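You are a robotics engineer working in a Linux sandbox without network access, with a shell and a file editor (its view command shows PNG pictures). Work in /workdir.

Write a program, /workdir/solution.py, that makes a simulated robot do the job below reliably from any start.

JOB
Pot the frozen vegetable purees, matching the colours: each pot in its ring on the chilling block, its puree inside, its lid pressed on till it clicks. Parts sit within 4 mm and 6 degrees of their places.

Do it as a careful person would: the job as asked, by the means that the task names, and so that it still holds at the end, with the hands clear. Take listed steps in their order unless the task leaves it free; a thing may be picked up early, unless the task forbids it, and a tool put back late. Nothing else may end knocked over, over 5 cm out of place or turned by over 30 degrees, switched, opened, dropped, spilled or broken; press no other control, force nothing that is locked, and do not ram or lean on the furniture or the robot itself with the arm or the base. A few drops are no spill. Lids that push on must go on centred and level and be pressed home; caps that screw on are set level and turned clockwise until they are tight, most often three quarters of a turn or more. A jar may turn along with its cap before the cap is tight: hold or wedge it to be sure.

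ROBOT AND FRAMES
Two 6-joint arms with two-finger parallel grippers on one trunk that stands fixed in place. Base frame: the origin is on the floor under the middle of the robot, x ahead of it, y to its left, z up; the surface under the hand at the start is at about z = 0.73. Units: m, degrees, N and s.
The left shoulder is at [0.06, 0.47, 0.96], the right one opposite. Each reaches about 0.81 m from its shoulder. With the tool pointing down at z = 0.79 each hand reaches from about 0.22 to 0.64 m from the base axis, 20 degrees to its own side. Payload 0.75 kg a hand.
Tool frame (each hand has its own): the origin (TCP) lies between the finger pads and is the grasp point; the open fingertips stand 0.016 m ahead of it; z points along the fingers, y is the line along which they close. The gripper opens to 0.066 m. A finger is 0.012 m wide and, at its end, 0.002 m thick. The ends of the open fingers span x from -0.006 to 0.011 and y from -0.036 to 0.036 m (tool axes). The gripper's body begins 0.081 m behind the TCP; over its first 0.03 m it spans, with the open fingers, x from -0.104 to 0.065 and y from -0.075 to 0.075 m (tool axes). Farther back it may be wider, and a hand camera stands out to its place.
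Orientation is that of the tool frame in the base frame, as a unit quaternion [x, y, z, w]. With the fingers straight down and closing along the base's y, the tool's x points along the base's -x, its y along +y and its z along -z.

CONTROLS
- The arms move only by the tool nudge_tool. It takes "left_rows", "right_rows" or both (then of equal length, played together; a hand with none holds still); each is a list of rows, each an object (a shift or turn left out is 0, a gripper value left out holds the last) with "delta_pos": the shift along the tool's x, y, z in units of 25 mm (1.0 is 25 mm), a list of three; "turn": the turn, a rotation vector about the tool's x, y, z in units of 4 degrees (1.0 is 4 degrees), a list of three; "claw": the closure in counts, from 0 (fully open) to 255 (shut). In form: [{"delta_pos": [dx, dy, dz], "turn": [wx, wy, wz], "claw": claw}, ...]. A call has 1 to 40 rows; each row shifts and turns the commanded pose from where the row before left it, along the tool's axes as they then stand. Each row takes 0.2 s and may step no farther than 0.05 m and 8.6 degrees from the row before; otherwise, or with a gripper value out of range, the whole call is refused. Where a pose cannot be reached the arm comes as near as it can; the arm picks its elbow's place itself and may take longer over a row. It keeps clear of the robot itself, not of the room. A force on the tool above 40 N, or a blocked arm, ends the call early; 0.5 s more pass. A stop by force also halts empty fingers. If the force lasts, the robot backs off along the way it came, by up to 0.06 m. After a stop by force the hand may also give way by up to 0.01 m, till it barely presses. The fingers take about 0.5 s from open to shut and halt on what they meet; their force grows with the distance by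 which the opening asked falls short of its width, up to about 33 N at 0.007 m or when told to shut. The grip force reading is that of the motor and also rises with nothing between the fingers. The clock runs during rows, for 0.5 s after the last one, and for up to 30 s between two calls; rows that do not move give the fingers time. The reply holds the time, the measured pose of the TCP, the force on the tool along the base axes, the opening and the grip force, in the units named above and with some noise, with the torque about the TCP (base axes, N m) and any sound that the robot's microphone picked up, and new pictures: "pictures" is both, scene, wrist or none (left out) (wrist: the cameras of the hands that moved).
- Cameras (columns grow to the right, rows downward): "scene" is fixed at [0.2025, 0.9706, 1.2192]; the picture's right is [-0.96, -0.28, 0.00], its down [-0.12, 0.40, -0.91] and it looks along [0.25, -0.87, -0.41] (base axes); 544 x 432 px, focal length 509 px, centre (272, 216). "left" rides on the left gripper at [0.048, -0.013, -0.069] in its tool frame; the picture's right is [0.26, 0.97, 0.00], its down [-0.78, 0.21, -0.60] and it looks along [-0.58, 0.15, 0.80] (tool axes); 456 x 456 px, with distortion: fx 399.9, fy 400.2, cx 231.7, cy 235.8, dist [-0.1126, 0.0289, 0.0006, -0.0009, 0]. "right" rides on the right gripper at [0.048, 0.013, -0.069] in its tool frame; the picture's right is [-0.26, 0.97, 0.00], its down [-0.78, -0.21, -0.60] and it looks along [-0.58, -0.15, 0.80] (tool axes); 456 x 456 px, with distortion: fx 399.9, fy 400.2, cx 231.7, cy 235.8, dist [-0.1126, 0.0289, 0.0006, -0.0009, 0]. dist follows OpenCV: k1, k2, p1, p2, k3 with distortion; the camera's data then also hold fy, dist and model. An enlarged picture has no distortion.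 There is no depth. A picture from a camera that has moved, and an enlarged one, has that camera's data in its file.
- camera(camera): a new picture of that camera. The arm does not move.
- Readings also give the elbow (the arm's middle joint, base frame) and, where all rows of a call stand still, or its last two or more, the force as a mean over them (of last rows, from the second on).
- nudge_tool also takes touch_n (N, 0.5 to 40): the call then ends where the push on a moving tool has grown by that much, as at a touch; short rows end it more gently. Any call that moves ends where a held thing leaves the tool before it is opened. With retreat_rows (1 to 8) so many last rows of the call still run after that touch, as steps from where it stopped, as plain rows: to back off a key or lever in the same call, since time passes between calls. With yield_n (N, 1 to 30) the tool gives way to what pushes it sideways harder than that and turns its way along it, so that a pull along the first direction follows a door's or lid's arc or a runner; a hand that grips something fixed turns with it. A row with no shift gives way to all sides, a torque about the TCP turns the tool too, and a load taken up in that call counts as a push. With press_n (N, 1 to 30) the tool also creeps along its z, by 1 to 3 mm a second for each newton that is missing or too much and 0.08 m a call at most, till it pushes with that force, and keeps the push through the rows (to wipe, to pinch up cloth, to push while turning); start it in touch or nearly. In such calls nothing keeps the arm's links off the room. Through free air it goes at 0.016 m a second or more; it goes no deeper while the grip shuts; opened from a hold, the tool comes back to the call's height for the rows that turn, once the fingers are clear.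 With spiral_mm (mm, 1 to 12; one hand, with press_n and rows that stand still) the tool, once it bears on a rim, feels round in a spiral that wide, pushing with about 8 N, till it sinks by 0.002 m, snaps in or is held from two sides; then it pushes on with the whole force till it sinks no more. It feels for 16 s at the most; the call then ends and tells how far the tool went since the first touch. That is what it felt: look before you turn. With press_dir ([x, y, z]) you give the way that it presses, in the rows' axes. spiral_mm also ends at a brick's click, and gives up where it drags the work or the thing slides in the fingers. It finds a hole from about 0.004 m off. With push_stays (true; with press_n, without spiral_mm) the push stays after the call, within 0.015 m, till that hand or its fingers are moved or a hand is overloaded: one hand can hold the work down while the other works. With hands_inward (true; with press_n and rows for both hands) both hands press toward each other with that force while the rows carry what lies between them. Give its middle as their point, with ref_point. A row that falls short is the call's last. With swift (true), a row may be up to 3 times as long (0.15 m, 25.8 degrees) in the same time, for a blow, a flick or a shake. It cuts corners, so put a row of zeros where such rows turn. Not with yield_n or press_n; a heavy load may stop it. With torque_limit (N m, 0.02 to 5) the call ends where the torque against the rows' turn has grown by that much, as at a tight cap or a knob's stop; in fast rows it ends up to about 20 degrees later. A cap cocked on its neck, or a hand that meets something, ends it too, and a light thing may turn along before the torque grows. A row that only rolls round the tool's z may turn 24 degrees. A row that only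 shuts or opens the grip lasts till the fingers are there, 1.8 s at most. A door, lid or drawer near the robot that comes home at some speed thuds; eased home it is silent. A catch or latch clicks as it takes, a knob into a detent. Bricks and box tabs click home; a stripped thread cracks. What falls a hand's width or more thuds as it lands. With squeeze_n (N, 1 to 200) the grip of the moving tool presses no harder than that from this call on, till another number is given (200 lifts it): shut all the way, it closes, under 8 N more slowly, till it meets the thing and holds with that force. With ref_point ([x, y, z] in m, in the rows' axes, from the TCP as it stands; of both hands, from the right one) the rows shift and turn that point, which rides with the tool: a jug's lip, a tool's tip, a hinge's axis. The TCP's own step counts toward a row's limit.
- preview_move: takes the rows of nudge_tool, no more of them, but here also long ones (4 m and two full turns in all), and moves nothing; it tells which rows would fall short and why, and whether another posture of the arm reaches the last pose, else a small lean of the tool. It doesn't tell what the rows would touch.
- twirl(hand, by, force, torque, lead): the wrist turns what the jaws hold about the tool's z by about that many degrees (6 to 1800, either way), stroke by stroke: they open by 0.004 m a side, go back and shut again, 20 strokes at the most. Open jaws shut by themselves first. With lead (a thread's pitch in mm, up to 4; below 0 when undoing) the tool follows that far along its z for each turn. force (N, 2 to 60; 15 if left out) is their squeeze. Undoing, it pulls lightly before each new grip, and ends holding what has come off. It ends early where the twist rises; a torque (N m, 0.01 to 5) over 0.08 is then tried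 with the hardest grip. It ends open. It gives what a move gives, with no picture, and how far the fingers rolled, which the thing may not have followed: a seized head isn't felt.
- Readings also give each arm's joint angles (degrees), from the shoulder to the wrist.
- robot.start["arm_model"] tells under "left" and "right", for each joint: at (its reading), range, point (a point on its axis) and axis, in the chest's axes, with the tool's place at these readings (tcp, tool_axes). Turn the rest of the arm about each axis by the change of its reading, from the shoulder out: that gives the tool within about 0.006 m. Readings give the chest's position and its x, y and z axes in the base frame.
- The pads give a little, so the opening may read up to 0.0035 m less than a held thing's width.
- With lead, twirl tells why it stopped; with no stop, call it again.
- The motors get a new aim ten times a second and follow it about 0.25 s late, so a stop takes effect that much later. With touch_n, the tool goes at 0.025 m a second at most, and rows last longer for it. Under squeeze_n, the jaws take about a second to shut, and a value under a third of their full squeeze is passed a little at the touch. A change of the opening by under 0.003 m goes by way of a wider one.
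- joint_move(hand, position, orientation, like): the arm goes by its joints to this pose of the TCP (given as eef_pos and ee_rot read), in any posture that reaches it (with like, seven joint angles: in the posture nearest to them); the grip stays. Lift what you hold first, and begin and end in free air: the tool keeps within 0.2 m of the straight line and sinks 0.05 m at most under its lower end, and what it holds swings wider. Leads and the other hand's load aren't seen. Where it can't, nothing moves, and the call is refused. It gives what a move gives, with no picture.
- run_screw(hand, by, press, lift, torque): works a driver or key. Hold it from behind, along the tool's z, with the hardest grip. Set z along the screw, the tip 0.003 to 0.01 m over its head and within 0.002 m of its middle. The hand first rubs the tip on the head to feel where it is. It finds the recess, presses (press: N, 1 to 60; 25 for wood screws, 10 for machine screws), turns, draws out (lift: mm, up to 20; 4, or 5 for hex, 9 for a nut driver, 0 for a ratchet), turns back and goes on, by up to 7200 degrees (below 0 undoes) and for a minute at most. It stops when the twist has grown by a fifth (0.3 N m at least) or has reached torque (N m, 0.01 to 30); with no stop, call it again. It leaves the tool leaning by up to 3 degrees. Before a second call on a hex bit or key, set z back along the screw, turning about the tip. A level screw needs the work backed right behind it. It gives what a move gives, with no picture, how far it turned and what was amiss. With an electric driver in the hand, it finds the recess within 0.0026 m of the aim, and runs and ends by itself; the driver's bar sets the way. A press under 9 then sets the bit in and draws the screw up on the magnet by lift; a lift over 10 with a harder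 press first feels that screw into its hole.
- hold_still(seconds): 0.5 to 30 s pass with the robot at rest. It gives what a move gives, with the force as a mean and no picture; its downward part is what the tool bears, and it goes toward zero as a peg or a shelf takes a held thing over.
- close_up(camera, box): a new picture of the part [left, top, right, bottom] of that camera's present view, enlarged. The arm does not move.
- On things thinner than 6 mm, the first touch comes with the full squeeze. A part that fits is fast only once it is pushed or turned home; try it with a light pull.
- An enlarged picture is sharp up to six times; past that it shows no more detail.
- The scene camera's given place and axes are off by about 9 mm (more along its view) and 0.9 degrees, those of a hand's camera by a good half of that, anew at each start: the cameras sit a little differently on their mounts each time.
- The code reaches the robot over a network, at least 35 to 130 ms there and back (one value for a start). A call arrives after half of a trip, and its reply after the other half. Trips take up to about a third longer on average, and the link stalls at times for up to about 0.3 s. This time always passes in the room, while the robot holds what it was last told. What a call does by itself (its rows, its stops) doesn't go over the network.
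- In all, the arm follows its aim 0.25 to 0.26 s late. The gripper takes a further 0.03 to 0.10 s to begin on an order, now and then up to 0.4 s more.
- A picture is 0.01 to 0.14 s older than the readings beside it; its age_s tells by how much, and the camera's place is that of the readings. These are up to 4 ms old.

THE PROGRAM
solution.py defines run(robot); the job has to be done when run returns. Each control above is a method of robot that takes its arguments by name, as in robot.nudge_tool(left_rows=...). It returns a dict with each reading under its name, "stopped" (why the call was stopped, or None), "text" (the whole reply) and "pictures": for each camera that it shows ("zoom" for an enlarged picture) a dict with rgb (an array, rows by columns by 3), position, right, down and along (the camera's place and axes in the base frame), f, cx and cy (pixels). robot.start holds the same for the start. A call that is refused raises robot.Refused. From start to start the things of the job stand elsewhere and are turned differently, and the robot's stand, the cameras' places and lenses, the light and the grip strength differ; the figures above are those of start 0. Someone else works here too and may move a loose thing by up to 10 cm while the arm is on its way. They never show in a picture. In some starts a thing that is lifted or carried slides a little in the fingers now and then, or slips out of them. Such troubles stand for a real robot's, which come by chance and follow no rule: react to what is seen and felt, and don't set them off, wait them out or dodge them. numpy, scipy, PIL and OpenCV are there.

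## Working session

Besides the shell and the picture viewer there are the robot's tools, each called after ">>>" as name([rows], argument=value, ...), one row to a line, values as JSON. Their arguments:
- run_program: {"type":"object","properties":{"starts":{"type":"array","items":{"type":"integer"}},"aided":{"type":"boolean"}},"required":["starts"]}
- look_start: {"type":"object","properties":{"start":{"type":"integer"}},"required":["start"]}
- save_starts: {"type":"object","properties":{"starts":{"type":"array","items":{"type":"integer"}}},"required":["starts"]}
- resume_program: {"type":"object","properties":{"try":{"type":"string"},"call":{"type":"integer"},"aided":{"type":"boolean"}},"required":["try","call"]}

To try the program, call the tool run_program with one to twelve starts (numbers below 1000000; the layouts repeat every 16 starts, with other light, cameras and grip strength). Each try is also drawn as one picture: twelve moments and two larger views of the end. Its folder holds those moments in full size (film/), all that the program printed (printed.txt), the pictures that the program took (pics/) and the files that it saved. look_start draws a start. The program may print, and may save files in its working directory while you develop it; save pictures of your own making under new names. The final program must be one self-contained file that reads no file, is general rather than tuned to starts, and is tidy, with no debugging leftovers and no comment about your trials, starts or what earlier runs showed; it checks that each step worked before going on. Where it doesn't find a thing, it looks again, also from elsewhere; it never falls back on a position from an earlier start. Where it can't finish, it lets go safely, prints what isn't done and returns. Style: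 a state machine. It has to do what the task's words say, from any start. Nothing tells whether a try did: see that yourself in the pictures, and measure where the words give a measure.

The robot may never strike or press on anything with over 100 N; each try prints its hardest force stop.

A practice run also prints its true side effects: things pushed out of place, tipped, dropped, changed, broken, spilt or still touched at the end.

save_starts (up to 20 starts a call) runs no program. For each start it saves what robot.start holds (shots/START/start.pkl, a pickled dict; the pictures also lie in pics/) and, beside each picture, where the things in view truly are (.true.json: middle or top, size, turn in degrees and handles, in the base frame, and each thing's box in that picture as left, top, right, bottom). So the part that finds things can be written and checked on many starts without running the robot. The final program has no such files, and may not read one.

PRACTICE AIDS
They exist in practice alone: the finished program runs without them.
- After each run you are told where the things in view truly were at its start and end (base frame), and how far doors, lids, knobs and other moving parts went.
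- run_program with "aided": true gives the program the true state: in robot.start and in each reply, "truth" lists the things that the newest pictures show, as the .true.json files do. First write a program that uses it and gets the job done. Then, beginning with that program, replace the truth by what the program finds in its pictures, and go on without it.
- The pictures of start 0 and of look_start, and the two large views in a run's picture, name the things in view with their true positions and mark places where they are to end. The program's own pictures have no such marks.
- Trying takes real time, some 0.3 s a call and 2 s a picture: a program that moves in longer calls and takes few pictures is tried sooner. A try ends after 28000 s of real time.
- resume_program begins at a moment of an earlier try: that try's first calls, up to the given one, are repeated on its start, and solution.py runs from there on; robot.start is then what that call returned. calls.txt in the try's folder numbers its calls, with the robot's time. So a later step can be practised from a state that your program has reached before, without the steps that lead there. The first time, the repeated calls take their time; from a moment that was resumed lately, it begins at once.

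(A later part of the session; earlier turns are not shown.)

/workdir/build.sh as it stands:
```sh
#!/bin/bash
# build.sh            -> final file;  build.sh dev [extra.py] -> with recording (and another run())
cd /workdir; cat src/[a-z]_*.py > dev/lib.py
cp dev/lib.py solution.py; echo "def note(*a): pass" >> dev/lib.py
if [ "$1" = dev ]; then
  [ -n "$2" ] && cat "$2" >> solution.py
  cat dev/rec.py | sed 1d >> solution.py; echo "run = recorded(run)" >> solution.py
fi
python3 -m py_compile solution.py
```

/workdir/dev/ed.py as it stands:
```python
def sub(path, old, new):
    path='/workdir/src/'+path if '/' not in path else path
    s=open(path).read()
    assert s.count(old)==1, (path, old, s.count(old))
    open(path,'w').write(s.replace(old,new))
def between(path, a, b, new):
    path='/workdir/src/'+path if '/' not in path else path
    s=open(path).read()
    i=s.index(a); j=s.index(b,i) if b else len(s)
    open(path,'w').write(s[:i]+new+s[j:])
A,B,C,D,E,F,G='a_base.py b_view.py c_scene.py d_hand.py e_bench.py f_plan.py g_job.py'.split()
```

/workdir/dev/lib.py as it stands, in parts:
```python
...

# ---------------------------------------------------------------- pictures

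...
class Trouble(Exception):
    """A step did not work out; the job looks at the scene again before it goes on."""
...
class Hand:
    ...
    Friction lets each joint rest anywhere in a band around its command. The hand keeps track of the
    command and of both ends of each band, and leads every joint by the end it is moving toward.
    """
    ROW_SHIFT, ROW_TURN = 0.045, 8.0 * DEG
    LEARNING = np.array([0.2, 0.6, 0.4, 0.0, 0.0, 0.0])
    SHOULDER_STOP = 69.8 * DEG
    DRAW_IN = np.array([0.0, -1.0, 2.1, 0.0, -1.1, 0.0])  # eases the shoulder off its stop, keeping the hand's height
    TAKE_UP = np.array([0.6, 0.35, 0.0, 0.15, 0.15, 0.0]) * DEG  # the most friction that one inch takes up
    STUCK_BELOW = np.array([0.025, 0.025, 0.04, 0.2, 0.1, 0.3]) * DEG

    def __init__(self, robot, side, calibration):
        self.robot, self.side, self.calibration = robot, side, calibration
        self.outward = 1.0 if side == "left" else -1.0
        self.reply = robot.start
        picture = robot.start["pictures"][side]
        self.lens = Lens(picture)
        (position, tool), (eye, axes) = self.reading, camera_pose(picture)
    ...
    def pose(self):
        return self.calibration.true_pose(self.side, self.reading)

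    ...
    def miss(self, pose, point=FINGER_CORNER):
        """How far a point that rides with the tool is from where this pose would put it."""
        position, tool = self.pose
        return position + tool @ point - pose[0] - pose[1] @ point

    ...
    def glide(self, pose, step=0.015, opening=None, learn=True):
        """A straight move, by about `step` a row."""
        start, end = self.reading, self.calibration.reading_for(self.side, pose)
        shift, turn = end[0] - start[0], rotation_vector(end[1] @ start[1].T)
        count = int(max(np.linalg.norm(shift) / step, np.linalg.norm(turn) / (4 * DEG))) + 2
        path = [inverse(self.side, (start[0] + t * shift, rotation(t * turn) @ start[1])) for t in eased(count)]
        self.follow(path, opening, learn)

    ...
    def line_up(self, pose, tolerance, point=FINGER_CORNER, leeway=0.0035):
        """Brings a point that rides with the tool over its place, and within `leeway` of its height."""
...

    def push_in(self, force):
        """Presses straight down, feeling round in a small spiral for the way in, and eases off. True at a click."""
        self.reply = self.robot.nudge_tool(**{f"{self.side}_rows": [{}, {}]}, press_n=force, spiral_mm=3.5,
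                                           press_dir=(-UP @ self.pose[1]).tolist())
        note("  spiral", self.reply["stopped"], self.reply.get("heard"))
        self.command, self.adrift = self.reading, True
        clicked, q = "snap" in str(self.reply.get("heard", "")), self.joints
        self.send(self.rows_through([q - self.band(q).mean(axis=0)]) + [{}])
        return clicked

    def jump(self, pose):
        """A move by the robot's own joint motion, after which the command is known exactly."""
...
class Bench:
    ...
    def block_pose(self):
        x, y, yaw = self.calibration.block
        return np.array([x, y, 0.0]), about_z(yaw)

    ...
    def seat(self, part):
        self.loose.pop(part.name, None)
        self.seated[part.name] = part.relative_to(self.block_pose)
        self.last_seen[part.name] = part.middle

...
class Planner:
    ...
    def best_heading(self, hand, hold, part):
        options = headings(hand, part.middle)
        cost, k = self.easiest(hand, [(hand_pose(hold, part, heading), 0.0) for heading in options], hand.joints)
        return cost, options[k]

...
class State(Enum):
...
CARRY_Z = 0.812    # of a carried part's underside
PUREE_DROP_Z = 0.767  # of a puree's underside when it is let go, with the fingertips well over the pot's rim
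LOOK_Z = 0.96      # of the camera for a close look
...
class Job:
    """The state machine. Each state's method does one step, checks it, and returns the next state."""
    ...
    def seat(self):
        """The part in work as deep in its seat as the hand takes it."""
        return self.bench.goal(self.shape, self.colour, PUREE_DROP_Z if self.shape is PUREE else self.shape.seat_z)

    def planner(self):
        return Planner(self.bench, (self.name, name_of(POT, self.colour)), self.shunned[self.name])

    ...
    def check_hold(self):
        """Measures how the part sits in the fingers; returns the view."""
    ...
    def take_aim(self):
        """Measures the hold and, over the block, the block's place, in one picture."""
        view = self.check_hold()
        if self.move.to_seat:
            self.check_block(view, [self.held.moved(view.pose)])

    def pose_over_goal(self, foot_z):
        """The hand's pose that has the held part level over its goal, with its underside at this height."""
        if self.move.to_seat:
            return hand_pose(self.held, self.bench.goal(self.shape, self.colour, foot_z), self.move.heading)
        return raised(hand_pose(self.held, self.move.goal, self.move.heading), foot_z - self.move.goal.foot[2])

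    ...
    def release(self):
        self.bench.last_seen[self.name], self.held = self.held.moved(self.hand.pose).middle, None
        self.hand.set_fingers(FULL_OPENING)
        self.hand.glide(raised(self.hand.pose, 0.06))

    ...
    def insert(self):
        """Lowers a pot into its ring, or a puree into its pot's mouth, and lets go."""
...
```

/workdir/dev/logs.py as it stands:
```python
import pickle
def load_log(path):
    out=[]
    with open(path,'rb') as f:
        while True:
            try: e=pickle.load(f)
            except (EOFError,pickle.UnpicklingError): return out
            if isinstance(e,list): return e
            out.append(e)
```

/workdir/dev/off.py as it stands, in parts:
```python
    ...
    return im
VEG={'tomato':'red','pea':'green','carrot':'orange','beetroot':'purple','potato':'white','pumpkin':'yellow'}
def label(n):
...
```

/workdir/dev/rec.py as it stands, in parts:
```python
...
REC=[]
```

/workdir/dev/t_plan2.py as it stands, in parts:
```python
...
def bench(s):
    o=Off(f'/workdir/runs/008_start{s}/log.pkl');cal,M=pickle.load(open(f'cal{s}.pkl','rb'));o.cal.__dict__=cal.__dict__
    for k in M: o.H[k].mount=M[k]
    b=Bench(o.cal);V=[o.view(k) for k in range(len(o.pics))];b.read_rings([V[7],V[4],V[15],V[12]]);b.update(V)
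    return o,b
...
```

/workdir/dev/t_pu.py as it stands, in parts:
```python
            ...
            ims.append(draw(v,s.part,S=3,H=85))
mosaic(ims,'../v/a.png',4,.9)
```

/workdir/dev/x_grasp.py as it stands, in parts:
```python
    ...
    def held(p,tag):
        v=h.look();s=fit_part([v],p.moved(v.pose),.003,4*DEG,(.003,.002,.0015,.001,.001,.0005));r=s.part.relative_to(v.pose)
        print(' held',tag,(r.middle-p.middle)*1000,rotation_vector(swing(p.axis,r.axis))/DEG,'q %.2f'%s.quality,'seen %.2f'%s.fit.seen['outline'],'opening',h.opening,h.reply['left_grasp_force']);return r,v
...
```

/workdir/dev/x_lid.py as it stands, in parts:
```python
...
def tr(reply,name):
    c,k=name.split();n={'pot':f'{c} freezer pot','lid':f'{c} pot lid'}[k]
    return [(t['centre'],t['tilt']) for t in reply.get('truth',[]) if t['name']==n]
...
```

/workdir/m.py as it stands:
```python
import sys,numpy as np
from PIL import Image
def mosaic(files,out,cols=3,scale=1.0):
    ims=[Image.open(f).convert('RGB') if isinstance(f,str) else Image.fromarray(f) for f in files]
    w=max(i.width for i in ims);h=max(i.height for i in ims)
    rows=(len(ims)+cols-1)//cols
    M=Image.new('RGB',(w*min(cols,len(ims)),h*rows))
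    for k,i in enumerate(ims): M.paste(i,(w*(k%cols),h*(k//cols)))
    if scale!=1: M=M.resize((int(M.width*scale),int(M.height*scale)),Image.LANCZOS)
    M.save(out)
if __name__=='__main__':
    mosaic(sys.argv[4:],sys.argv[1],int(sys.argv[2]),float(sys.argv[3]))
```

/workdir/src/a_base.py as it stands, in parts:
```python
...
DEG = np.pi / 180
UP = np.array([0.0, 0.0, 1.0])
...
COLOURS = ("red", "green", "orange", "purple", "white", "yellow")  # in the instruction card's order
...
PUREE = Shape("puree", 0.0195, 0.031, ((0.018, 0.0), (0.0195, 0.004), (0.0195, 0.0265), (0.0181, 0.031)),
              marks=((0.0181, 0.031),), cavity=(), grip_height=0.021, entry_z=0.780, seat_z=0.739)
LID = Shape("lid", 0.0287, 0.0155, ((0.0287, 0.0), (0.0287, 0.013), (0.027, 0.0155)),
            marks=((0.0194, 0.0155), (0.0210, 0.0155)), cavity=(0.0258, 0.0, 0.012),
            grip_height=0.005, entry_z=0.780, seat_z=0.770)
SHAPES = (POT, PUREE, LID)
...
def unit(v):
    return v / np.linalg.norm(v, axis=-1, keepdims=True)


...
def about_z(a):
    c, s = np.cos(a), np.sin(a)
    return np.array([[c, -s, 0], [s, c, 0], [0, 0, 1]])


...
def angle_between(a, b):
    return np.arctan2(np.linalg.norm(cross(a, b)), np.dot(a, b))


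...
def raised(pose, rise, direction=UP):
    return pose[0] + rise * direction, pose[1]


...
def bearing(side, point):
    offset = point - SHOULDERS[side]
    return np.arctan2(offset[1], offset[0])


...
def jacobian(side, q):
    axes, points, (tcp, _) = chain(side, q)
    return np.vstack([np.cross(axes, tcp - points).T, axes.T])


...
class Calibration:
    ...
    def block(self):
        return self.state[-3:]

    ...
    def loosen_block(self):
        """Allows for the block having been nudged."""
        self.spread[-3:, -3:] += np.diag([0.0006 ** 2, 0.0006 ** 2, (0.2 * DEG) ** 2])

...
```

```bash
cd /workdir; grep -n -B1 -A8 'plan .* puree' runs/016_start12/notes.txt | grep -v -e '--' | grep -e plan -e hover -e down -e hold -e '!!!' | cut -c1-170; echo; grep  -A7 'plan .* puree' runs/016_start0/notes.txt | grep -e plan -e hover -e down -e '!!!' | cut -c1-170
```

```text
101:[216] plan red puree [0.325 0.071 0.74 ] [ 0.4  0.1 -1.9] tilt 0.00 right 0.05 lean 30.00 85.89 True
102-[218]   hover [-0.1 -2.1  0.9] 0.83
104-[222]   down [ 0.658 -0.63  -0.337] [ 58.4  47.9  79.4  29.9  29.  132.2]
105-[225]   hold [ 2.9  0.3 -4.3] 0.05 1.00
106-[227]   hold [-1.4 -1.3  2.8] 0.13 0.89
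108-[229]   hold [-0.053  0.013  0.132] 0.16 0.89
116:[238] plan green puree [ 0.432 -0.176  0.749] [2.9 3.4 6.4] tilt 0.00 right 1.86 lean 42.00 130.28 True
117-[240]   hover [ 0.  -0.8 -2.6] 0.77
119-[242]   down [-0.9 -1.1  1.2] [20.5 50.4 79.2 43.3 73.4 51.6]
120-[245]   hold [ 2.5 -1.  -2.2] 0.49 0.69
121-[247]   hold [ 1.   0.8 -3.8] 0.15 0.98
123-[249]   hold [-0.033  0.064  0.02 ] 0.21 0.96
131:[258] plan orange puree [ 0.463 -0.336  0.751] [2.4 0.9 2.3] tilt 0.00 right 0.05 lean 26.00 70.36 [ 0.375 -0.045  0.745]
132-[260]   hover [ 0.2 -1.   0. ] 0.78
134-[264]   down [ 1.8 -0.4  0.9] [  6.   28.8 114.9  47.9  33.3  78.9]
135-[267]   hold [ 1.6  0.  -1.8] 0.09 0.84
136-[269]   hold [ 0.046 -0.003 -0.337] 0.06 0.82
137-[271]   hold [-0.228 -0.254  0.638] 0.12 0.91
141:[280] plan orange puree [ 0.376 -0.047  0.741] [ 0.6 -1.7 -4.7] tilt 0.00 left 0.01 lean 26.00 -74.58 True
142-[282]   hover [1.1 1.6 4.2] 0.98
144-[286]   down [1.1 1.1 1.9] [ -55.1   48.6   75.   -16.4   32.9 -149.6]
145-[289]   hold [-0.1 -0.2  1.1] 0.48 1.00
146-[291]   hold [ 0.348 -0.062 -0.818] 0.31 0.96
148-[293]   hold [-0.034  0.044 -0.063] 0.23 0.96
156-[322] !!! purple puree, search: stopped in row 4 (right hand): the arm was blocked (upper arm on something outside); the commanded pose is now the measured one
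157:[371] plan purple puree [0.314 0.471 0.744] [-3.7  0.4 -7.3] tilt 0.00 left 0.70 lean 34.00 -91.79 True
158-[373]   hover [0.9 0.5 1.4] 0.95
160-[378]   down [ 2.7 -0.6  0. ] [ 25.6  24.8 133.8 -44.1  48.2 -26.8]
161-[380] !!! purple puree, grasp: stopped in row 8 (left hand): the held thing left the tool; the commanded pose is now the measured one
162:[388] plan purple puree [0.322 0.471 0.746] [1.7 1.8 6.3] tilt 0.00 left 0.69 lean 34.00 -81.88 True
163-[390]   hover [ 0.5 -0.  -1.4] 0.94
165-[394]   down [2.2 1.8 1.1] [ 26.3  23.2 136.7 -50.5  44.2 -29.3]
166-[397]   hold [ 1.4 -0.3  0.1] 0.22 0.96
167-[399]   hold [-0.317 -0.145  0.287] 0.11 0.90
169-[401]   hold [ 0.037 -0.062 -0.209] 0.11 0.90
177:[415] plan white puree [ 0.597 -0.39   0.75 ] [-4.5  4.3  0.1] tilt 0.00 right 0.09 lean 30.00 40.43 True
178-[417]   hover [-1.1 -1.2 -0.1] 0.82
180-[420]   down [ 1.  -0.9  1. ] [  0.2  39.8  94.   43.2  29.3 107.7]
181-[423]   hold [-0.3 -0.6 -1.8] 0.12 0.57
182-[425]   hold [-0.7 -0.3  2. ] 0.05 0.98
184-[427]   hold [-0.005 -0.019  0.009] 0.06 0.96
192:[440] plan yellow puree [0.445 0.316 0.751] [-0.9 -4.7 -0.2] tilt 0.00 left 0.01 lean 26.00 -73.78 True
193-[442]   hover [-0.7  1.6 -1. ] 0.85
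195-[445]   down [ 1.7 -0.2  1.9] [ -9.4  28.  117.1 -48.5  32.6 -76.2]
196-[447] !!! yellow puree, grasp: the part has left the fingers
197:[453] plan yellow puree [0.446 0.316 0.751] [-1.   0.7  1. ] tilt 0.00 left 0.02 lean 26.00 -103.72 True
198-[455]   hover [ 0.1  1.7 -1.4] 0.89
200-[457]   down [2.4 0.9 1.4] [ -8.2  34.1 104.3 -35.1  50.4 -61.3]
201-[459] !!! yellow puree, grasp: stopped in row 8 (left hand): the held thing left the tool; the commanded pose is now the measured one
202:[465] plan yellow puree [0.446 0.316 0.751] [-0.4  1.4  1. ] tilt 0.00 left 0.05 lean 26.00 -133.76 True
203-[467]   hover [ 0.6  1.3 -0.4] 0.85
205-[469]   down [-0.183  0.481  0.734] [-10.6  39.9  92.2 -24.2  65.3 -44.6]
206-[472]   hold [ 0.7  1.6 -0.3] 0.77 0.70
207-[474]   hold [ 0.009  0.095 -0.632] 0.70 0.69
209-[476]   hold [ 3.6 -6.8  4.4] 0.08 0.73

[223] plan red puree [0.413 0.228 0.749] [ 0.2 -4.5  3. ] tilt 0.00 left 0.00 lean 26.00 -86.37 [0.33  0.135 0.745]
[225]   hover [0.6 2.  0.9] 0.63
[228]   down [0.5 0.5 1.9] [-22.1  29.1 114.2 -48.4  31.8 -77.5]
[244] plan red puree [0.333 0.136 0.739] [ 3.1  0.7 -6.2] tilt 0.00 right 0.10 lean 30.00 87.73 True
[246]   hover [-0.7 -1.9  1.6] 0.78
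[249]   down [-0.3  1.9  1.8] [ 60.4  60.   54.1  22.1  41.  137.5]
[265] plan green puree [ 0.596 -0.336  0.748] [ 1.6 -0.5  3.2] tilt 0.00 right 0.72 lean 38.00 76.05 True
[267]   hover [-0.  -1.2  0.7] 0.76
[270]   down [ 1.7 -0.8  2.4] [-0.9 49.3 78.2 50.8 53.6 69.7]
[289] plan orange puree [0.396 0.078 0.74 ] [-0.624 -0.489 -0.235] tilt 0.00 left 0.07 lean 26.00 -91.38 True
[291]   hover [0.748 0.803 0.999] 0.80
[293]   down [ 0.3 -0.5  2.2] [-40.8  39.1  95.3 -40.3  32.3 -99. ]
[314] plan purple puree [0.321 0.009 0.74 ] [-1.3 -0.  -0.6] tilt 0.00 right 0.00 lean 26.00 93.40 True
[316]   hover [ 0.5 -1.8  1.2] 0.75
[320]   down [2.  2.  2.1] [ 53.7  41.6  90.9  35.1  30.8 111.5]
[322] !!! purple puree, grasp: the part has left the fingers
[328] plan purple puree [0.294 0.007 0.741] [-0.1 -1.3  0.1] tilt 0.00 right 0.00 lean 26.00 125.92 True
[330]   hover [ 1.1 -0.5  1.7] 0.85
[332]   down [2.8 2.1 2.2] [52.7 45.6 81.8 35.5 49.5 83. ]
[339] !!! purple puree, aim: the part does not show between the fingers
[357] plan white puree [ 0.505 -0.418  0.751] [ 2.3  1.4 -0. ] tilt 0.00 right 0.05 lean 26.00 48.65 True
[359]   hover [ 0.2 -1.4  5.5] 0.98
[361]   down [ 0.1 -1.4  2. ] [ -4.5  28.8 112.7  46.7  29.9  86.7]
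[387] plan yellow puree [0.488 0.486 0.742] [ 2.  -2.6  0.1] tilt 0.00 left 0.00 lean 26.00 -49.84 True
[389]   hover [-0.4  1.4  0.2] 0.87
[394]   down [ 1.2 -0.1  1.5] [ 14.4  30.9 113.9 -50.1  30.9 -75.3]
```

```bash
cd /workdir/dev; cat > pics.py <<'E'
"""pics.py RUN i j k ... -> v/a.png"""
from replay import *
from m import mosaic
import cv2
ims=[];log=None
for a in sys.argv[1:]:
    if '_' in a: log=load_log(f'/workdir/runs/{a}/log.pkl');run=a;continue
    i=int(a)
    while log[i][0]!='camera': i-=1
    im=np.ascontiguousarray(list(log[i][2]['pictures'].values())[0]['rgb']).copy()
    for c,w in(((0,0,0),3),((255,255,255),1)): cv2.putText(im,'%s %d'%(run,i),(4,16),0,.5,c,w)
    ims.append(im)
mosaic(ims,'../v/a.png',4,1)
E
python3 pics.py 016_start12 467 472 474 476 016_start0 330 335 337 339; grep -A7 'plan .* puree' ../runs/014_start0/notes.txt | grep -e plan -e down -e '!!!' | cut -c1-150
```

```text
[303] plan red puree [0.414 0.23  0.749] [-5. -4.  6.] tilt 0.00 left 0.01 lean 26.00 -146.19 [0.315 0.135 0.745]
[308]   down [1.2 0.9 1.3] [-23.   40.8  89.6 -25.9  64.1 -44. ]
[324] plan red puree [0.316 0.134 0.742] [ 1.1 -0.6 -3.2] tilt 0.00 right 0.08 lean 26.00 83.03 True
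[329]   down [-0.26  -0.811  0.657] [ 63.1  59.2  54.5  14.2  43.  150.4]
[469] plan green puree [ 0.596 -0.336  0.748] [-0.   0.4 -1.2] tilt 0.00 right 0.81 lean 38.00 75.99 True
[475]   down [ 0.4 -0.9  1.1] [-1.  49.  78.6 50.8 53.6 69.9]
[495] plan orange puree [0.397 0.078 0.741] [-1.7 -7.1  3.9] tilt 0.00 left 0.06 lean 26.00 -91.28 True
[501]   down [ 1.8 -1.2  1.6] [ -40.7   38.8   94.7  -39.8   32.8 -100.5]
[521] plan purple puree [0.323 0.008 0.744] [ 0.  -0.7 -1.3] tilt 0.00 right 0.00 lean 26.00 93.20 True
[525]   down [0.7 1.9 1.9] [ 53.7  41.6  90.7  34.9  31.2 112. ]
[527] !!! purple puree, grasp: the part has left the fingers
[533] plan purple puree [0.292 0.009 0.745] [-0.5  0.3 -2.6] tilt 0.00 right 0.01 lean 26.00 126.18 True
[538]   down [ 0.496 -0.027 -0.452] [53.1 45.5 82.  35.6 50.1 83. ]
[555] plan white puree [ 0.506 -0.418  0.751] [ 1.7  1.1 -0.4] tilt 0.00 right 0.05 lean 26.00 48.61 True
[564] !!! white puree, grasp: the fingers met something on the way down
[568] plan white puree [ 0.505 -0.418  0.751] [-0.355 -0.158  0.158] tilt 0.00 right 0.11 lean 26.00 78.60 True
[572]   down [ 0.5 -1.1  1.4] [ -6.9  35.  101.4  38.6  47.6  65.9]
[592] plan yellow puree [0.488 0.487 0.742] [-0.4 -1.2 -4.6] tilt 0.00 left 0.01 lean 26.00 -49.68 True
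[597]   down [1.  1.3 1.9] [ 14.3  30.7 113.6 -48.4  31.  -77.4]
```

View /workdir/v/a.png

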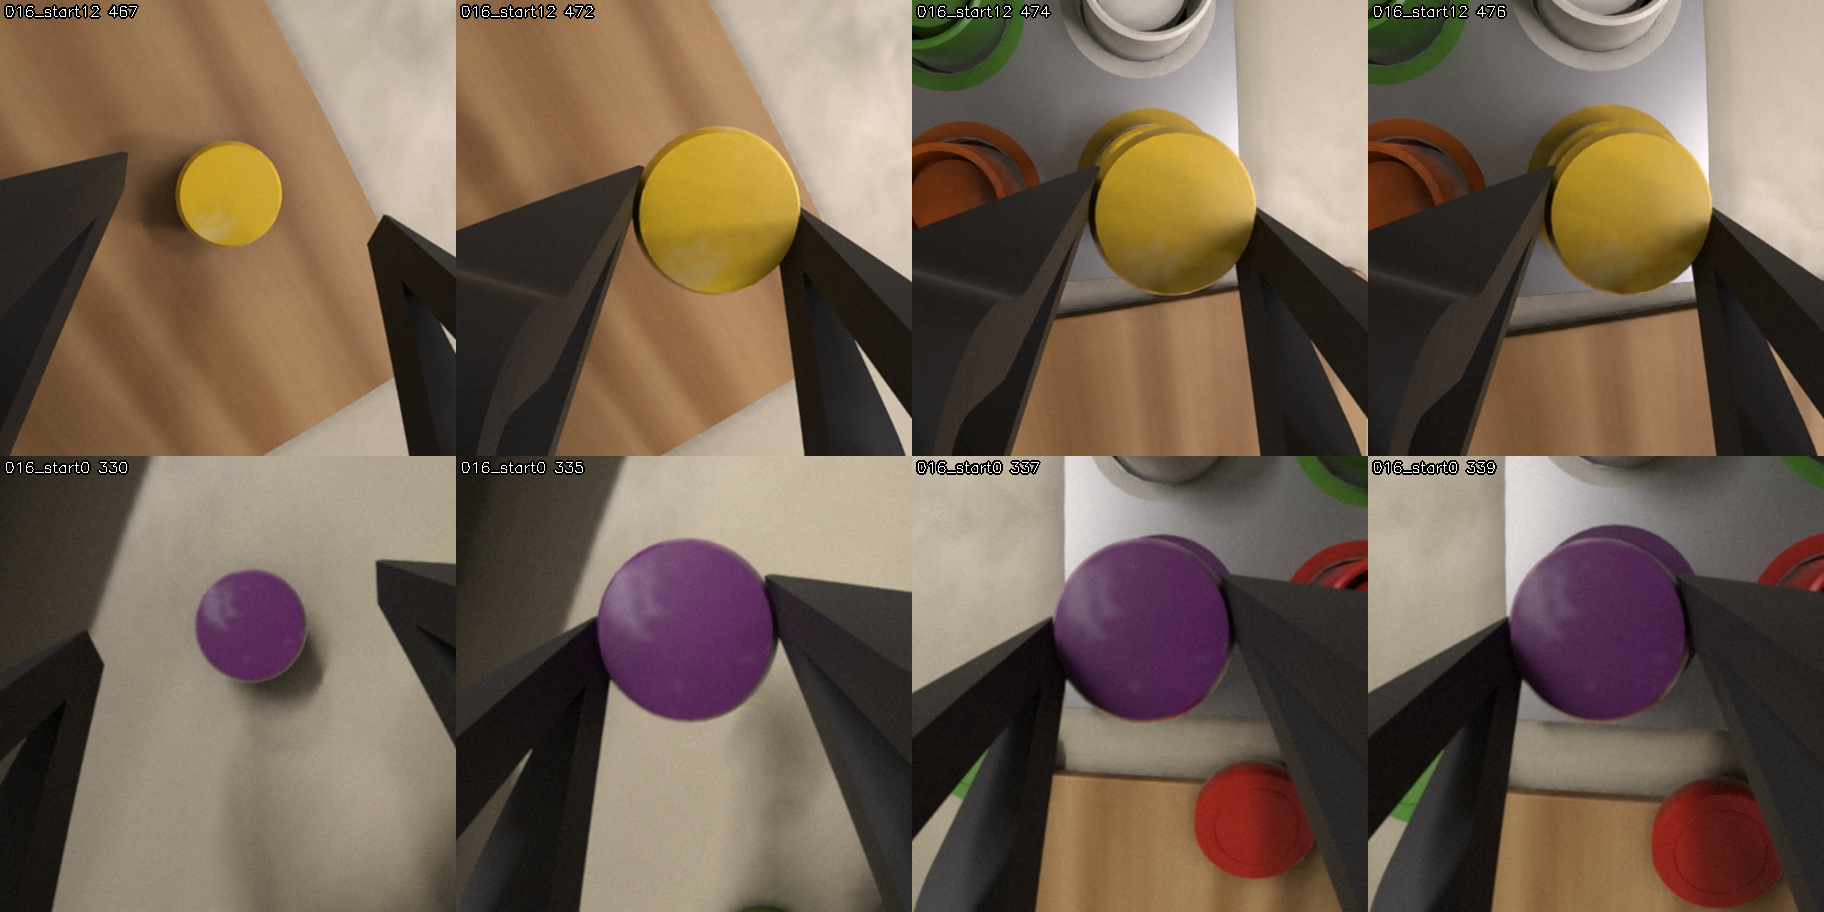

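```bash
cd /workdir/dev; cat r_spiral.py; python3 r_spiral.py 016 lid | head -60; python3 - <<'E'
from replay import *
log=load_log('/workdir/runs/016_start5/log.pkl')
n=0
for name,k,r in log:
    if 'spiral_mm' in k and k['press_n']>10:
        print(r['stopped']);n+=1
        if n==2: print(r['text'][:1500]);break
E
```

```text
"""true offset at the start of each spiral: radial, tangential (mm), tilt; outcome"""
from replay import *
import glob,re
from lib import *
np.set_printoptions(precision=0,suppress=True,linewidth=200,formatter={'float':lambda x:'%3.0f'%x})
kind=sys.argv[2];rows=[]
for r in sorted(glob.glob('/workdir/runs/%s*'%sys.argv[1])):
    log=load_log(r+'/log.pkl');N=open(r+'/notes.txt').read().split('\n')
    plans=[(int(l[1:l.index(']')]),re.search(r'plan (\w+ \w+)',l)[1]) for l in N if ' plan ' in l]
    TR=lambda rep:{t['name']:t for t in rep.get('truth',[])};tries={}
    for i,(m,k,rep) in enumerate(log):
        if isinstance(rep,str): continue
        if 'spiral_mm' in k and 'spiral_mm' not in log[i-2][1]:
            name=[n for j,n in plans if j<i][-1];side='left' if 'left_rows' in k else 'right'
            if not name.endswith(kind): continue
            tries[name]=tries.get(name,0)+1
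            P=lambda x:np.array(x[f'{side}_eef_pos']);a=bearing(side,P(prev));R=about_z(a)
            def state(rep):
                T=TR(rep);t=T.get(tname(name));p=T.get(tname(name.split()[0]+' pot'))
                return ((np.array(t['centre'])-p['centre'])@R*1000 if t and p else np.full(3,np.nan)),t and t['tilt'],p and p['tilt']
            ok='snap' in str(rep.get('heard'));b,e=state(prev),state(rep);q=inverse(side,reading_of(prev,side))/DEG
            turn=rotation_vector(reading_of(rep,side)[1]@reading_of(prev,side)[1].T)@R/DEG
            blk=(np.array(TR(rep)['chilling block']['centre'])-TR(prev)['chilling block']['centre'])@R*1000
            if tries[name]==1: rows.append((ok,*b[0],q[2]))
            if np.isfinite(b[0][0]) and(len(sys.argv)>3 or not ok) and tries[name]==1: print('%2s'%r.split('start')[1],i,name[:3],'OK' if ok else '--',*b,'->',*e,'moved',(P(rep)-P(prev))@R*1000,'turn',turn,'blk %.0f'%blk[0],'%2.0fs'%(rep['time']-prev['time']),np.array(rep.get(f'{side}_mean force',rep[f'{side}_force']))@R,'elb %.0f'%q[2])
        if 'time' in rep and m!='camera': prev=rep
A=np.array(rows,float);np.set_printoptions(formatter=None,precision=1)
for ok in(1,0):
    B=A[A[:,0]==ok];print(ok,len(B),'mean',np.nanmean(B[:,1:],0),'std',np.nanstd(B[:,1:],0),'n',np.isfinite(B[:,1]).sum())
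 0 452 red -- [ -1  -1  32] 1 0 -> [  1   0  27] 4 5 moved [  2   1  -4] turn [  0  -2   0] blk 0 18s [ -0   1   9] elb 48
 1 540 ora -- [  0  -2  36] 2 0 -> [  5  -4  24] 21 1 moved [  4   0 -13] turn [ -0  -2   0] blk 0 19s [ -0  -1   9] elb 55
10 559 ora -- [ -1   2  34] 0 0 -> [  5   1  26] 15 4 moved [  8  -2 -12] turn [ -3  -4   0] blk 0  7s [  1   0   9] elb 54
12 504 red -- [  0   0  34] 2 0 -> [  5   2  23] 21 3 moved [ 12   1 -13] turn [  0  -4  -1] blk 0  7s [ -6   1   9] elb 48
12 585 ora -- [  1   1  33] 1 0 -> [  5  -0  25] 20 2 moved [  7  -3 -10] turn [ -2  -3   0] blk 0  5s [ -2  -1   8] elb 52
13 384 gre -- [  1  -1  35] 1 0 -> [  5  -2  29] 2 1 moved [  4   1  -7] turn [  0  -2   1] blk 0 18s [ -0   0   9] elb 56
14 518 ora -- [  0   0  35] 1 0 -> [  4   0  24] 16 1 moved [  5  -2 -13] turn [ -1  -3  -0] blk 0  6s [ -2  -1   8] elb 49
 2 429 gre -- [  1   1  33] 1 0 -> [  1   1  19] 1 1 moved [  3   1 -15] turn [ -0  -2  -0] blk 0 18s [ -5  -1  10] elb 32
 2 472 ora -- [-10   0  37] 1 0 -> [ -3   1  23] 16 0 moved [  8   0 -14] turn [ -0  -3   1] blk 0  7s [ -1  -0  10] elb 56
 3 501 gre -- [  0   0  35] 2 0 -> [  9   2  24] 24 1 moved [ 12   2 -11] turn [  1  -4  -1] blk 0 15s [ -1   1   9] elb 41
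 3 563 ora -- [ -0  -1  34] 3 0 -> [  3  -1  30] 2 2 moved [  4  -0  -5] turn [  0  -2  -0] blk 0 18s [  0   1   9] elb 56
 5 509 ora -- [  1  -3  37] 1 0 -> [  6  -1  25] 21 1 moved [  7   2 -15] turn [  0  -3   0] blk 0 12s [ -0   0   9] elb 53
 9 555 ora -- [  2  -1  36] 1 0 -> [  7  -2  28] 5 0 moved [  3  -0  -8] turn [  0  -2  -0] blk 0 18s [ -0   0   9] elb 49
1 49 mean [-0.3  0.  34.1 57.2] std [ 1.1  0.7  1.5 14.8] n 25
0 20 mean [-0.5 -0.5 34.7 50.4] std [2.8 1.2 1.5 5.8] n 13
stopped in row 2 (right hand): it sank and bears again, or is held from two sides; the commanded pose is now the measured one
stopped in row 2 (right hand): it sank and bears again, or is held from two sides; the commanded pose is now the measured one
time: 877.6
left_eef_pos: [0.3826, 0.5417, 1.0548]
left_ee_rot: [0.928, 0.256, 0.255, -0.093]
left_force: [-0.6, 0.2, 0.5]
left_mean force: [-0.08, 0.1, 0.15]
left_wrist_torque: [-0.04, -0.01, -0.01]
left_opening: 0.0661
left_grasp_force: 0.0
left_joint angles: [-2.7, -22.6, 0.0, 119.2, -19.6, 57.6, -145.1]
left_elbow: [0.0, 0.467, 1.2597]
right_eef_pos: [0.5888, 0.001, 0.7836]
right_ee_rot: [0.841, 0.428, 0.302, -0.136]
right_force: [-2.0, -1.9, 2.6]
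right_mean force: [-1.77, -0.9, 7.49]
right_wrist_torque: [0.01, -0.12, -0.07]
right_opening: 0.0568
right_grasp_force: 29.9
right_joint angles: [39.7, 66.2, 0.0, 40.7, 12.3, 35.6, 158.2]
right_elbow: [0.2901, -0.2789, 1.027]
right joints allow a turn about the tool's z of: [10.0, -330.0]
the right tool went since the first touch: [0.001, 0.0011, -0.001]
chest position: [0.0, 0.0001, 0.96]
chest axes: [[1.0, 0.0, 0.0001], [0.0, 1.0, 0.0001], [-0.0001, -0.0001, 1.0]]
heard: snap
stopped in row 2 (right hand): it sank and bears again, or is held from two sides; the commanded pose is now the measured one
```

```bash
cd /workdir/dev; cat > /tmp/e1.py <<'E'
import sys; sys.path.insert(0,'/workdir/dev')
from ed import *
sub(A,'grip_height=0.021, entry_z','grip_height=0.016, entry_z')
sub(A,'grip_height=0.005, entry_z','grip_height=0.003, entry_z')
sub(G,'PUREE_DROP_Z = 0.767','PUREE_DROP_Z = 0.771')
sub(D,'''    STUCK_BELOW =''','''    COMPLIANCE = np.array([0.3, 0.3, 0.33, 0.5, 0.35, 0.5])  # degrees a joint gives for each N m
    STUCK_BELOW =''')
sub(D,'''    def push_in(self, force):
        """Presses straight down, feeling round in a small spiral for the way in, and eases off. True at a click."""
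        self.reply = self.robot.nudge_tool(**{f"{self.side}_rows": [{}, {}]}, press_n=force, spiral_mm=3.5,
                                           press_dir=(-UP @ self.pose[1]).tolist())
''','''    def push_in(self, force, share=1.0):
        """Presses down, feeling round in a small spiral for the way in, and eases off. True at a click.

        The soft arm would slide outward under the load, so the press is aimed the way it gives.
        """
        levers = jacobian(self.side, self.joints)[:3]
        way = unit(share * unit(levers @ (self.COMPLIANCE * levers[2])) + (1 - share) * UP)
        self.reply = self.robot.nudge_tool(**{f"{self.side}_rows": [{}, {}]}, press_n=force, spiral_mm=3.5,
                                           press_dir=(-way @ self.pose[1]).tolist())
''')
E
python3 /tmp/e1.py; cat > x_press.py <<'E'

MOST_SETBACKS=40
import json
VARIANTS=[(k,b) for k in(0.0,0.6,1.2) for b in(0.0,0.0015)]
VEG={'red':'tomato','green':'pea','orange':'carrot','purple':'beetroot','white':'potato','yellow':'pumpkin'}
RNG=np.random.default_rng();COUNT=Counter();ORDER=[]
_choose=Job.choose
def choose(job):
    for c in COLOURS:
        pot=job.bench.seated.get(c+' pot')
        if pot and c+' puree' not in job.bench.seated: job.bench.seated[c+' puree']=replace(pot,shape=PUREE)
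    return _choose(job)
Job.choose=choose
def truth(job): return {t['name']:t for t in job.hand.reply.get('truth',[])}
def true_pot(job):
    T=truth(job);p,b=T.get(job.colour+' freezer pot'),T.get('chilling block')
    if p and b:
        pot=job.bench.seated[job.colour+' pot'];d=(np.array(p['centre'])-b['centre'])@job.bench.block_pose[1]
        yaw=(b['yaw']*DEG-job.calibration.block[2]+np.pi/2)%np.pi-np.pi/2
        return pot,d
    return None,None
_aim,_press=Job.aim,Job.press
BIAS={}
def aim(job):
    if job.shape is not LID or not job.move.to_seat: return _aim(job)
    if not ORDER: ORDER.extend(RNG.permutation(len(VARIANTS)))
    job.variant=k,b=VARIANTS[ORDER.pop()];hand=job.hand
    job.calibration.loosen_block();job.take_aim()
    if job.planner().best_heading(hand,job.held,job.seat)[0]==np.inf: job.snags=9;raise Trouble('hold')
    pot,d=true_pot(job)
    if pot is not None:
        # truth is taken relative to the first measurement of this pot
        off=BIAS.setdefault(job.colour,pot.middle-d);pot.middle=np.r_[(d+off)[:2],pot.middle[2]]
    hand.glide(job.pose_over_goal(LID.entry_z+0.012));job.take_aim()
    out=about_z(bearing(hand.side,hand.pose[0]))[:,0]
    hand.line_up(raised(job.pose_over_goal(LID.entry_z+0.004),-b,out),0.0012,job.held.foot)
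    return State.PRESS
def press(job):
    hand=job.hand;k,b=job.variant;COUNT[job.colour]+=1;last=COUNT[job.colour]>=7
    R=about_z(bearing(hand.side,hand.pose[0]));m0=hand.miss(job.pose_over_goal(LID.seat_z),job.held.foot)@R*1000;T0=truth(job);t0=hand.reply['time'];q=hand.joints/DEG
    clicked=hand.push_in(16 if last else 6,k);T1=truth(job)
    m1=hand.miss(job.pose_over_goal(LID.seat_z),job.held.foot)@R*1000
    def st(T):
        l,p,bl=T.get(job.colour+' pot lid'),T.get(job.colour+' freezer pot'),T.get('chilling block')
        return (list((np.array(l['centre'])-p['centre'])@R*1000)+[l['tilt']] if l and p else [np.nan]*4)+[p['tilt'] if p else np.nan]+(list(np.array(bl['centre'])@R*1000)[:2] if bl else [np.nan]*2)
    row=dict(k=k,b=b,last=last,clicked=clicked,m0=list(m0),m1=list(m1),s0=st(T0),s1=st(T1),dt=hand.reply['time']-t0,elbow=q[2],n=REC[0].n,colour=job.colour,side=hand.side,lean=angle_between(job.held.axis,-UP)/DEG)
    if clicked:
        job.bench.seat(job.seat);open('trials.txt','a').write(json.dumps(row)+'\n');job.release();return State.CHOOSE
    hand.glide(raised(hand.pose,0.028),0.006,learn=False);hand.jump(raised(hand.pose,0.01))
    before=job.held;job.check_hold();row['pivot']=angle_between(before.axis,job.held.axis)/DEG;row['s2']=st(truth(job))
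    open('trials.txt','a').write(json.dumps(row)+'\n')
    if COUNT[job.colour]>10: job.bench.seat(job.seat);job.release();return State.CHOOSE
    return State.CARRY
Job.aim,Job.press=aim,press
Job.inspect=lambda job:State.DONE
E
cd ..; ./build.sh dev dev/x_press.py
```

```text
(no output)
```

>>> run_program(starts=[4,7,13,14], aided=true)

```text
start 4: the program ran to its end; ended at 1210 s after 599 calls; force stops 0; side effects: none; picture: runs/017_start4/film.png
truly, at the start (base frame, m): chilling block middle [0.546, -0.009, 0.74], turned -96.0 degrees; orange freezer pot middle [0.713, 0.427, 0.752], turned -134.0 degrees; frozen carrot puree middle [0.44, -0.246, 0.754], turned 107.0 degrees; green freezer pot middle [0.608, 0.334, 0.761], turned -23.0 degrees; frozen pea puree middle [0.362, -0.128, 0.745], turned -83.0 degrees; red freezer pot middle [0.301, 0.38, 0.752], turned 88.0 degrees; frozen tomato puree middle [0.566, 0.515, 0.745], turned 140.0 degrees; yellow freezer pot middle [0.474, 0.254, 0.761], turned 76.0 degrees; frozen pumpkin puree middle [0.491, 0.334, 0.754], turned 70.0 degrees; white freezer pot middle [0.352, 0.298, 0.757], turned -39.0 degrees; frozen potato puree middle [0.408, -0.489, 0.745], turned -62.0 degrees; purple freezer pot middle [0.453, 0.419, 0.761], turned 79.0 degrees; frozen beetroot puree middle [0.37, -0.012, 0.745], turned -87.0 degrees; orange pot lid middle [0.621, -0.515, 0.738], turned 81.0 degrees; green pot lid middle [0.337, -0.252, 0.738], turned 45.0 degrees; red pot lid middle [0.621, -0.248, 0.747], turned -61.0 degrees
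truly, at the end (base frame, m): chilling block middle [0.546, -0.01, 0.74], turned -96.0 degrees; orange freezer pot middle [0.597, 0.066, 0.758], turned -162.0 degrees; frozen carrot puree middle [0.44, -0.246, 0.754], turned 107.0 degrees; green freezer pot middle [0.589, -0.012, 0.758], turned -16.0 degrees; frozen pea puree middle [0.362, -0.128, 0.745], turned -83.0 degrees; red freezer pot middle [0.58, -0.094, 0.758], turned 24.0 degrees; frozen tomato puree middle [0.566, 0.515, 0.745], turned 140.0 degrees; yellow freezer pot middle [0.513, 0.078, 0.758], turned 70.0 degrees; frozen pumpkin puree middle [0.491, 0.334, 0.754], turned 70.0 degrees; white freezer pot middle [0.505, -0.004, 0.758], turned 55.0 degrees; frozen potato puree middle [0.408, -0.489, 0.745], turned -62.0 degrees; purple freezer pot middle [0.497, -0.085, 0.758], turned 98.0 degrees; frozen beetroot puree middle [0.37, -0.012, 0.745], turned -87.0 degrees; orange pot lid middle [0.579, 0.082, 0.776], turned -130.0 degrees; green pot lid middle [0.589, -0.012, 0.776], turned -28.0 degrees; red pot lid middle [0.58, -0.094, 0.776], turned -49.0 degrees
[599] !!! Not done: orange lid | real 1142 s, cpu 109 s, calls 599

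start 7: the program ran to its end; ended at 1043 s after 514 calls; force stops 0; side effects: none; picture: runs/017_start7/film.png
truly, at the start (base frame, m): chilling block middle [0.507, 0.008, 0.74], turned -94.0 degrees; orange freezer pot middle [0.516, 0.366, 0.761], turned -61.0 degrees; frozen carrot puree middle [0.507, -0.336, 0.754], turned 63.0 degrees; green freezer pot middle [0.56, 0.472, 0.756], turned -167.0 degrees; frozen pea puree middle [0.466, -0.417, 0.754], turned 85.0 degrees; red freezer pot middle [0.329, 0.134, 0.752], turned 107.0 degrees; frozen tomato puree middle [0.76, 0.372, 0.745], turned 179.0 degrees; yellow freezer pot middle [0.668, 0.468, 0.757], turned -104.0 degrees; frozen pumpkin puree middle [0.43, 0.348, 0.754], turned -59.0 degrees; white freezer pot middle [0.371, 0.427, 0.758], turned 47.0 degrees; frozen potato puree middle [0.277, -0.278, 0.745], turned -82.0 degrees; purple freezer pot middle [0.719, 0.279, 0.752], turned 42.0 degrees; frozen beetroot puree middle [0.472, 0.203, 0.754], turned -153.0 degrees; orange pot lid middle [0.766, -0.364, 0.738], turned 152.0 degrees; green pot lid middle [0.36, -0.197, 0.738], turned -150.0 degrees; red pot lid middle [0.615, -0.394, 0.747], turned -163.0 degrees
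truly, at the end (base frame, m): chilling block middle [0.506, 0.006, 0.74], turned -94.0 degrees; orange freezer pot middle [0.553, 0.085, 0.758], turned -76.0 degrees; frozen carrot puree middle [0.507, -0.336, 0.754], turned 63.0 degrees; green freezer pot middle [0.548, 0.004, 0.758], turned 156.0 degrees; frozen pea puree middle [0.466, -0.417, 0.754], turned 85.0 degrees; red freezer pot middle [0.544, -0.078, 0.758], turned 73.0 degrees; frozen tomato puree middle [0.76, 0.372, 0.745], turned 179.0 degrees; yellow freezer pot middle [0.47, 0.092, 0.758], turned -165.0 degrees; frozen pumpkin puree middle [0.43, 0.348, 0.754], turned -59.0 degrees; white freezer pot middle [0.464, 0.008, 0.758], turned 89.0 degrees; frozen potato puree middle [0.277, -0.278, 0.745], turned -82.0 degrees; purple freezer pot middle [0.46, -0.071, 0.758], turned 12.0 degrees; frozen beetroot puree middle [0.472, 0.203, 0.754], turned -153.0 degrees; orange pot lid middle [0.553, 0.085, 0.776], turned 117.0 degrees; green pot lid middle [0.548, 0.004, 0.776], turned 101.0 degrees; red pot lid middle [0.544, -0.078, 0.776], turned -131.0 degrees
[514] !!! All six pots are filled and their lids have clicked. | real 1116 s, cpu 72 s, calls 514

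start 13: the program ran to its end; ended at 1020 s after 510 calls; force stops 0; side effects: none; picture: runs/017_start13/film.png
truly, at the start (base frame, m): chilling block middle [0.46, -0.024, 0.74], turned 11.0 degrees; orange freezer pot middle [0.355, 0.235, 0.752], turned 132.0 degrees; frozen carrot puree middle [0.495, -0.537, 0.745], turned 2.0 degrees; green freezer pot middle [0.524, 0.147, 0.757], turned 122.0 degrees; frozen pea puree middle [0.647, -0.386, 0.754], turned 2.0 degrees; red freezer pot middle [0.386, 0.318, 0.761], turned -94.0 degrees; frozen tomato puree middle [0.617, 0.172, 0.754], turned -157.0 degrees; yellow freezer pot middle [0.688, 0.34, 0.757], turned 172.0 degrees; frozen pumpkin puree middle [0.537, 0.458, 0.75], turned 97.0 degrees; white freezer pot middle [0.539, 0.277, 0.761], turned -101.0 degrees; frozen potato puree middle [0.536, -0.21, 0.754], turned 105.0 degrees; purple freezer pot middle [0.382, 0.145, 0.757], turned 14.0 degrees; frozen beetroot puree middle [0.393, 0.439, 0.754], turned -10.0 degrees; orange pot lid middle [0.603, -0.528, 0.738], turned 171.0 degrees; green pot lid middle [0.54, -0.296, 0.747], turned 157.0 degrees; red pot lid middle [0.29, -0.196, 0.738], turned 163.0 degrees
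truly, at the end (base frame, m): chilling block middle [0.46, -0.025, 0.74], turned 11.0 degrees; orange freezer pot middle [0.372, 0.002, 0.758], turned 109.0 degrees; frozen carrot puree middle [0.495, -0.537, 0.745], turned 2.0 degrees; green freezer pot middle [0.453, 0.017, 0.758], turned 106.0 degrees; frozen pea puree middle [0.647, -0.386, 0.754], turned 2.0 degrees; red freezer pot middle [0.534, 0.033, 0.758], turned -70.0 degrees; frozen tomato puree middle [0.617, 0.172, 0.754], turned -157.0 degrees; yellow freezer pot middle [0.389, -0.08, 0.758], turned 152.0 degrees; frozen pumpkin puree middle [0.537, 0.458, 0.75], turned 97.0 degrees; white freezer pot middle [0.469, -0.065, 0.758], turned -119.0 degrees; frozen beetroot puree middle [0.393, 0.439, 0.754], turned -10.0 degrees; orange pot lid middle [0.372, 0.002, 0.776], turned -128.0 degrees; green pot lid middle [0.453, 0.017, 0.776], turned -166.0 degrees; red pot lid middle [0.534, 0.033, 0.776], turned 108.0 degrees; yellow pot lid middle [0.389, -0.08, 0.776], turned 151.0 degrees; white pot lid middle [0.469, -0.065, 0.776], turned -71.0 degrees
[510] !!! All six pots are filled and their lids have clicked. | real 1150 s, cpu 68 s, calls 510

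start 14: the program ran to its end; ended at 1728 s after 851 calls; force stops 0; side effects: none; picture: runs/017_start14/film.png
truly, at the start (base frame, m): chilling block middle [0.535, 0.005, 0.74], turned -92.0 degrees; orange freezer pot middle [0.452, 0.284, 0.761], turned -135.0 degrees; frozen carrot puree middle [0.407, -0.471, 0.745], turned 44.0 degrees; green freezer pot middle [0.604, 0.508, 0.752], turned -123.0 degrees; frozen pea puree middle [0.504, -0.405, 0.754], turned 101.0 degrees; red freezer pot middle [0.371, 0.192, 0.757], turned -83.0 degrees; frozen tomato puree middle [0.53, 0.185, 0.754], turned 83.0 degrees; yellow freezer pot middle [0.277, 0.284, 0.752], turned 93.0 degrees; frozen pumpkin puree middle [0.683, 0.299, 0.75], turned 12.0 degrees; white freezer pot middle [0.514, 0.459, 0.758], turned 75.0 degrees; frozen potato puree middle [0.551, -0.575, 0.745], turned -10.0 degrees; purple freezer pot middle [0.777, 0.346, 0.752], turned -107.0 degrees; frozen beetroot puree middle [0.394, 0.05, 0.745], turned -74.0 degrees; orange pot lid middle [0.56, -0.281, 0.747], turned -70.0 degrees; green pot lid middle [0.361, -0.319, 0.738], turned 89.0 degrees; red pot lid middle [0.299, -0.153, 0.738], turned -146.0 degrees
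truly, at the end (base frame, m): chilling block middle [0.531, 0.007, 0.74], turned -90.0 degrees; orange freezer pot middle [0.572, 0.089, 0.758], turned -131.0 degrees; frozen carrot puree middle [0.407, -0.471, 0.745], turned 44.0 degrees; green freezer pot middle [0.574, 0.007, 0.758], turned -117.0 degrees; frozen pea puree middle [0.504, -0.405, 0.754], turned 101.0 degrees; red freezer pot middle [0.573, -0.075, 0.758], turned -121.0 degrees; frozen tomato puree middle [0.53, 0.185, 0.754], turned 83.0 degrees; yellow freezer pot middle [0.49, 0.088, 0.758], turned 129.0 degrees; frozen pumpkin puree middle [0.683, 0.299, 0.75], turned 12.0 degrees; white freezer pot middle [0.49, 0.007, 0.758], turned 16.0 degrees; frozen potato puree middle [0.551, -0.575, 0.745], turned -10.0 degrees; purple freezer pot middle [0.489, -0.076, 0.758], turned -133.0 degrees; frozen beetroot puree middle [0.394, 0.05, 0.745], turned -74.0 degrees; orange pot lid middle [0.563, 0.111, 0.776], turned -18.0 degrees; green pot lid middle [0.574, 0.007, 0.776], turned -34.0 degrees; red pot lid middle [0.573, -0.075, 0.776], turned 159.0 degrees
[851] !!! Not done: orange lid | real 1930 s, cpu 116 s, calls 851
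```

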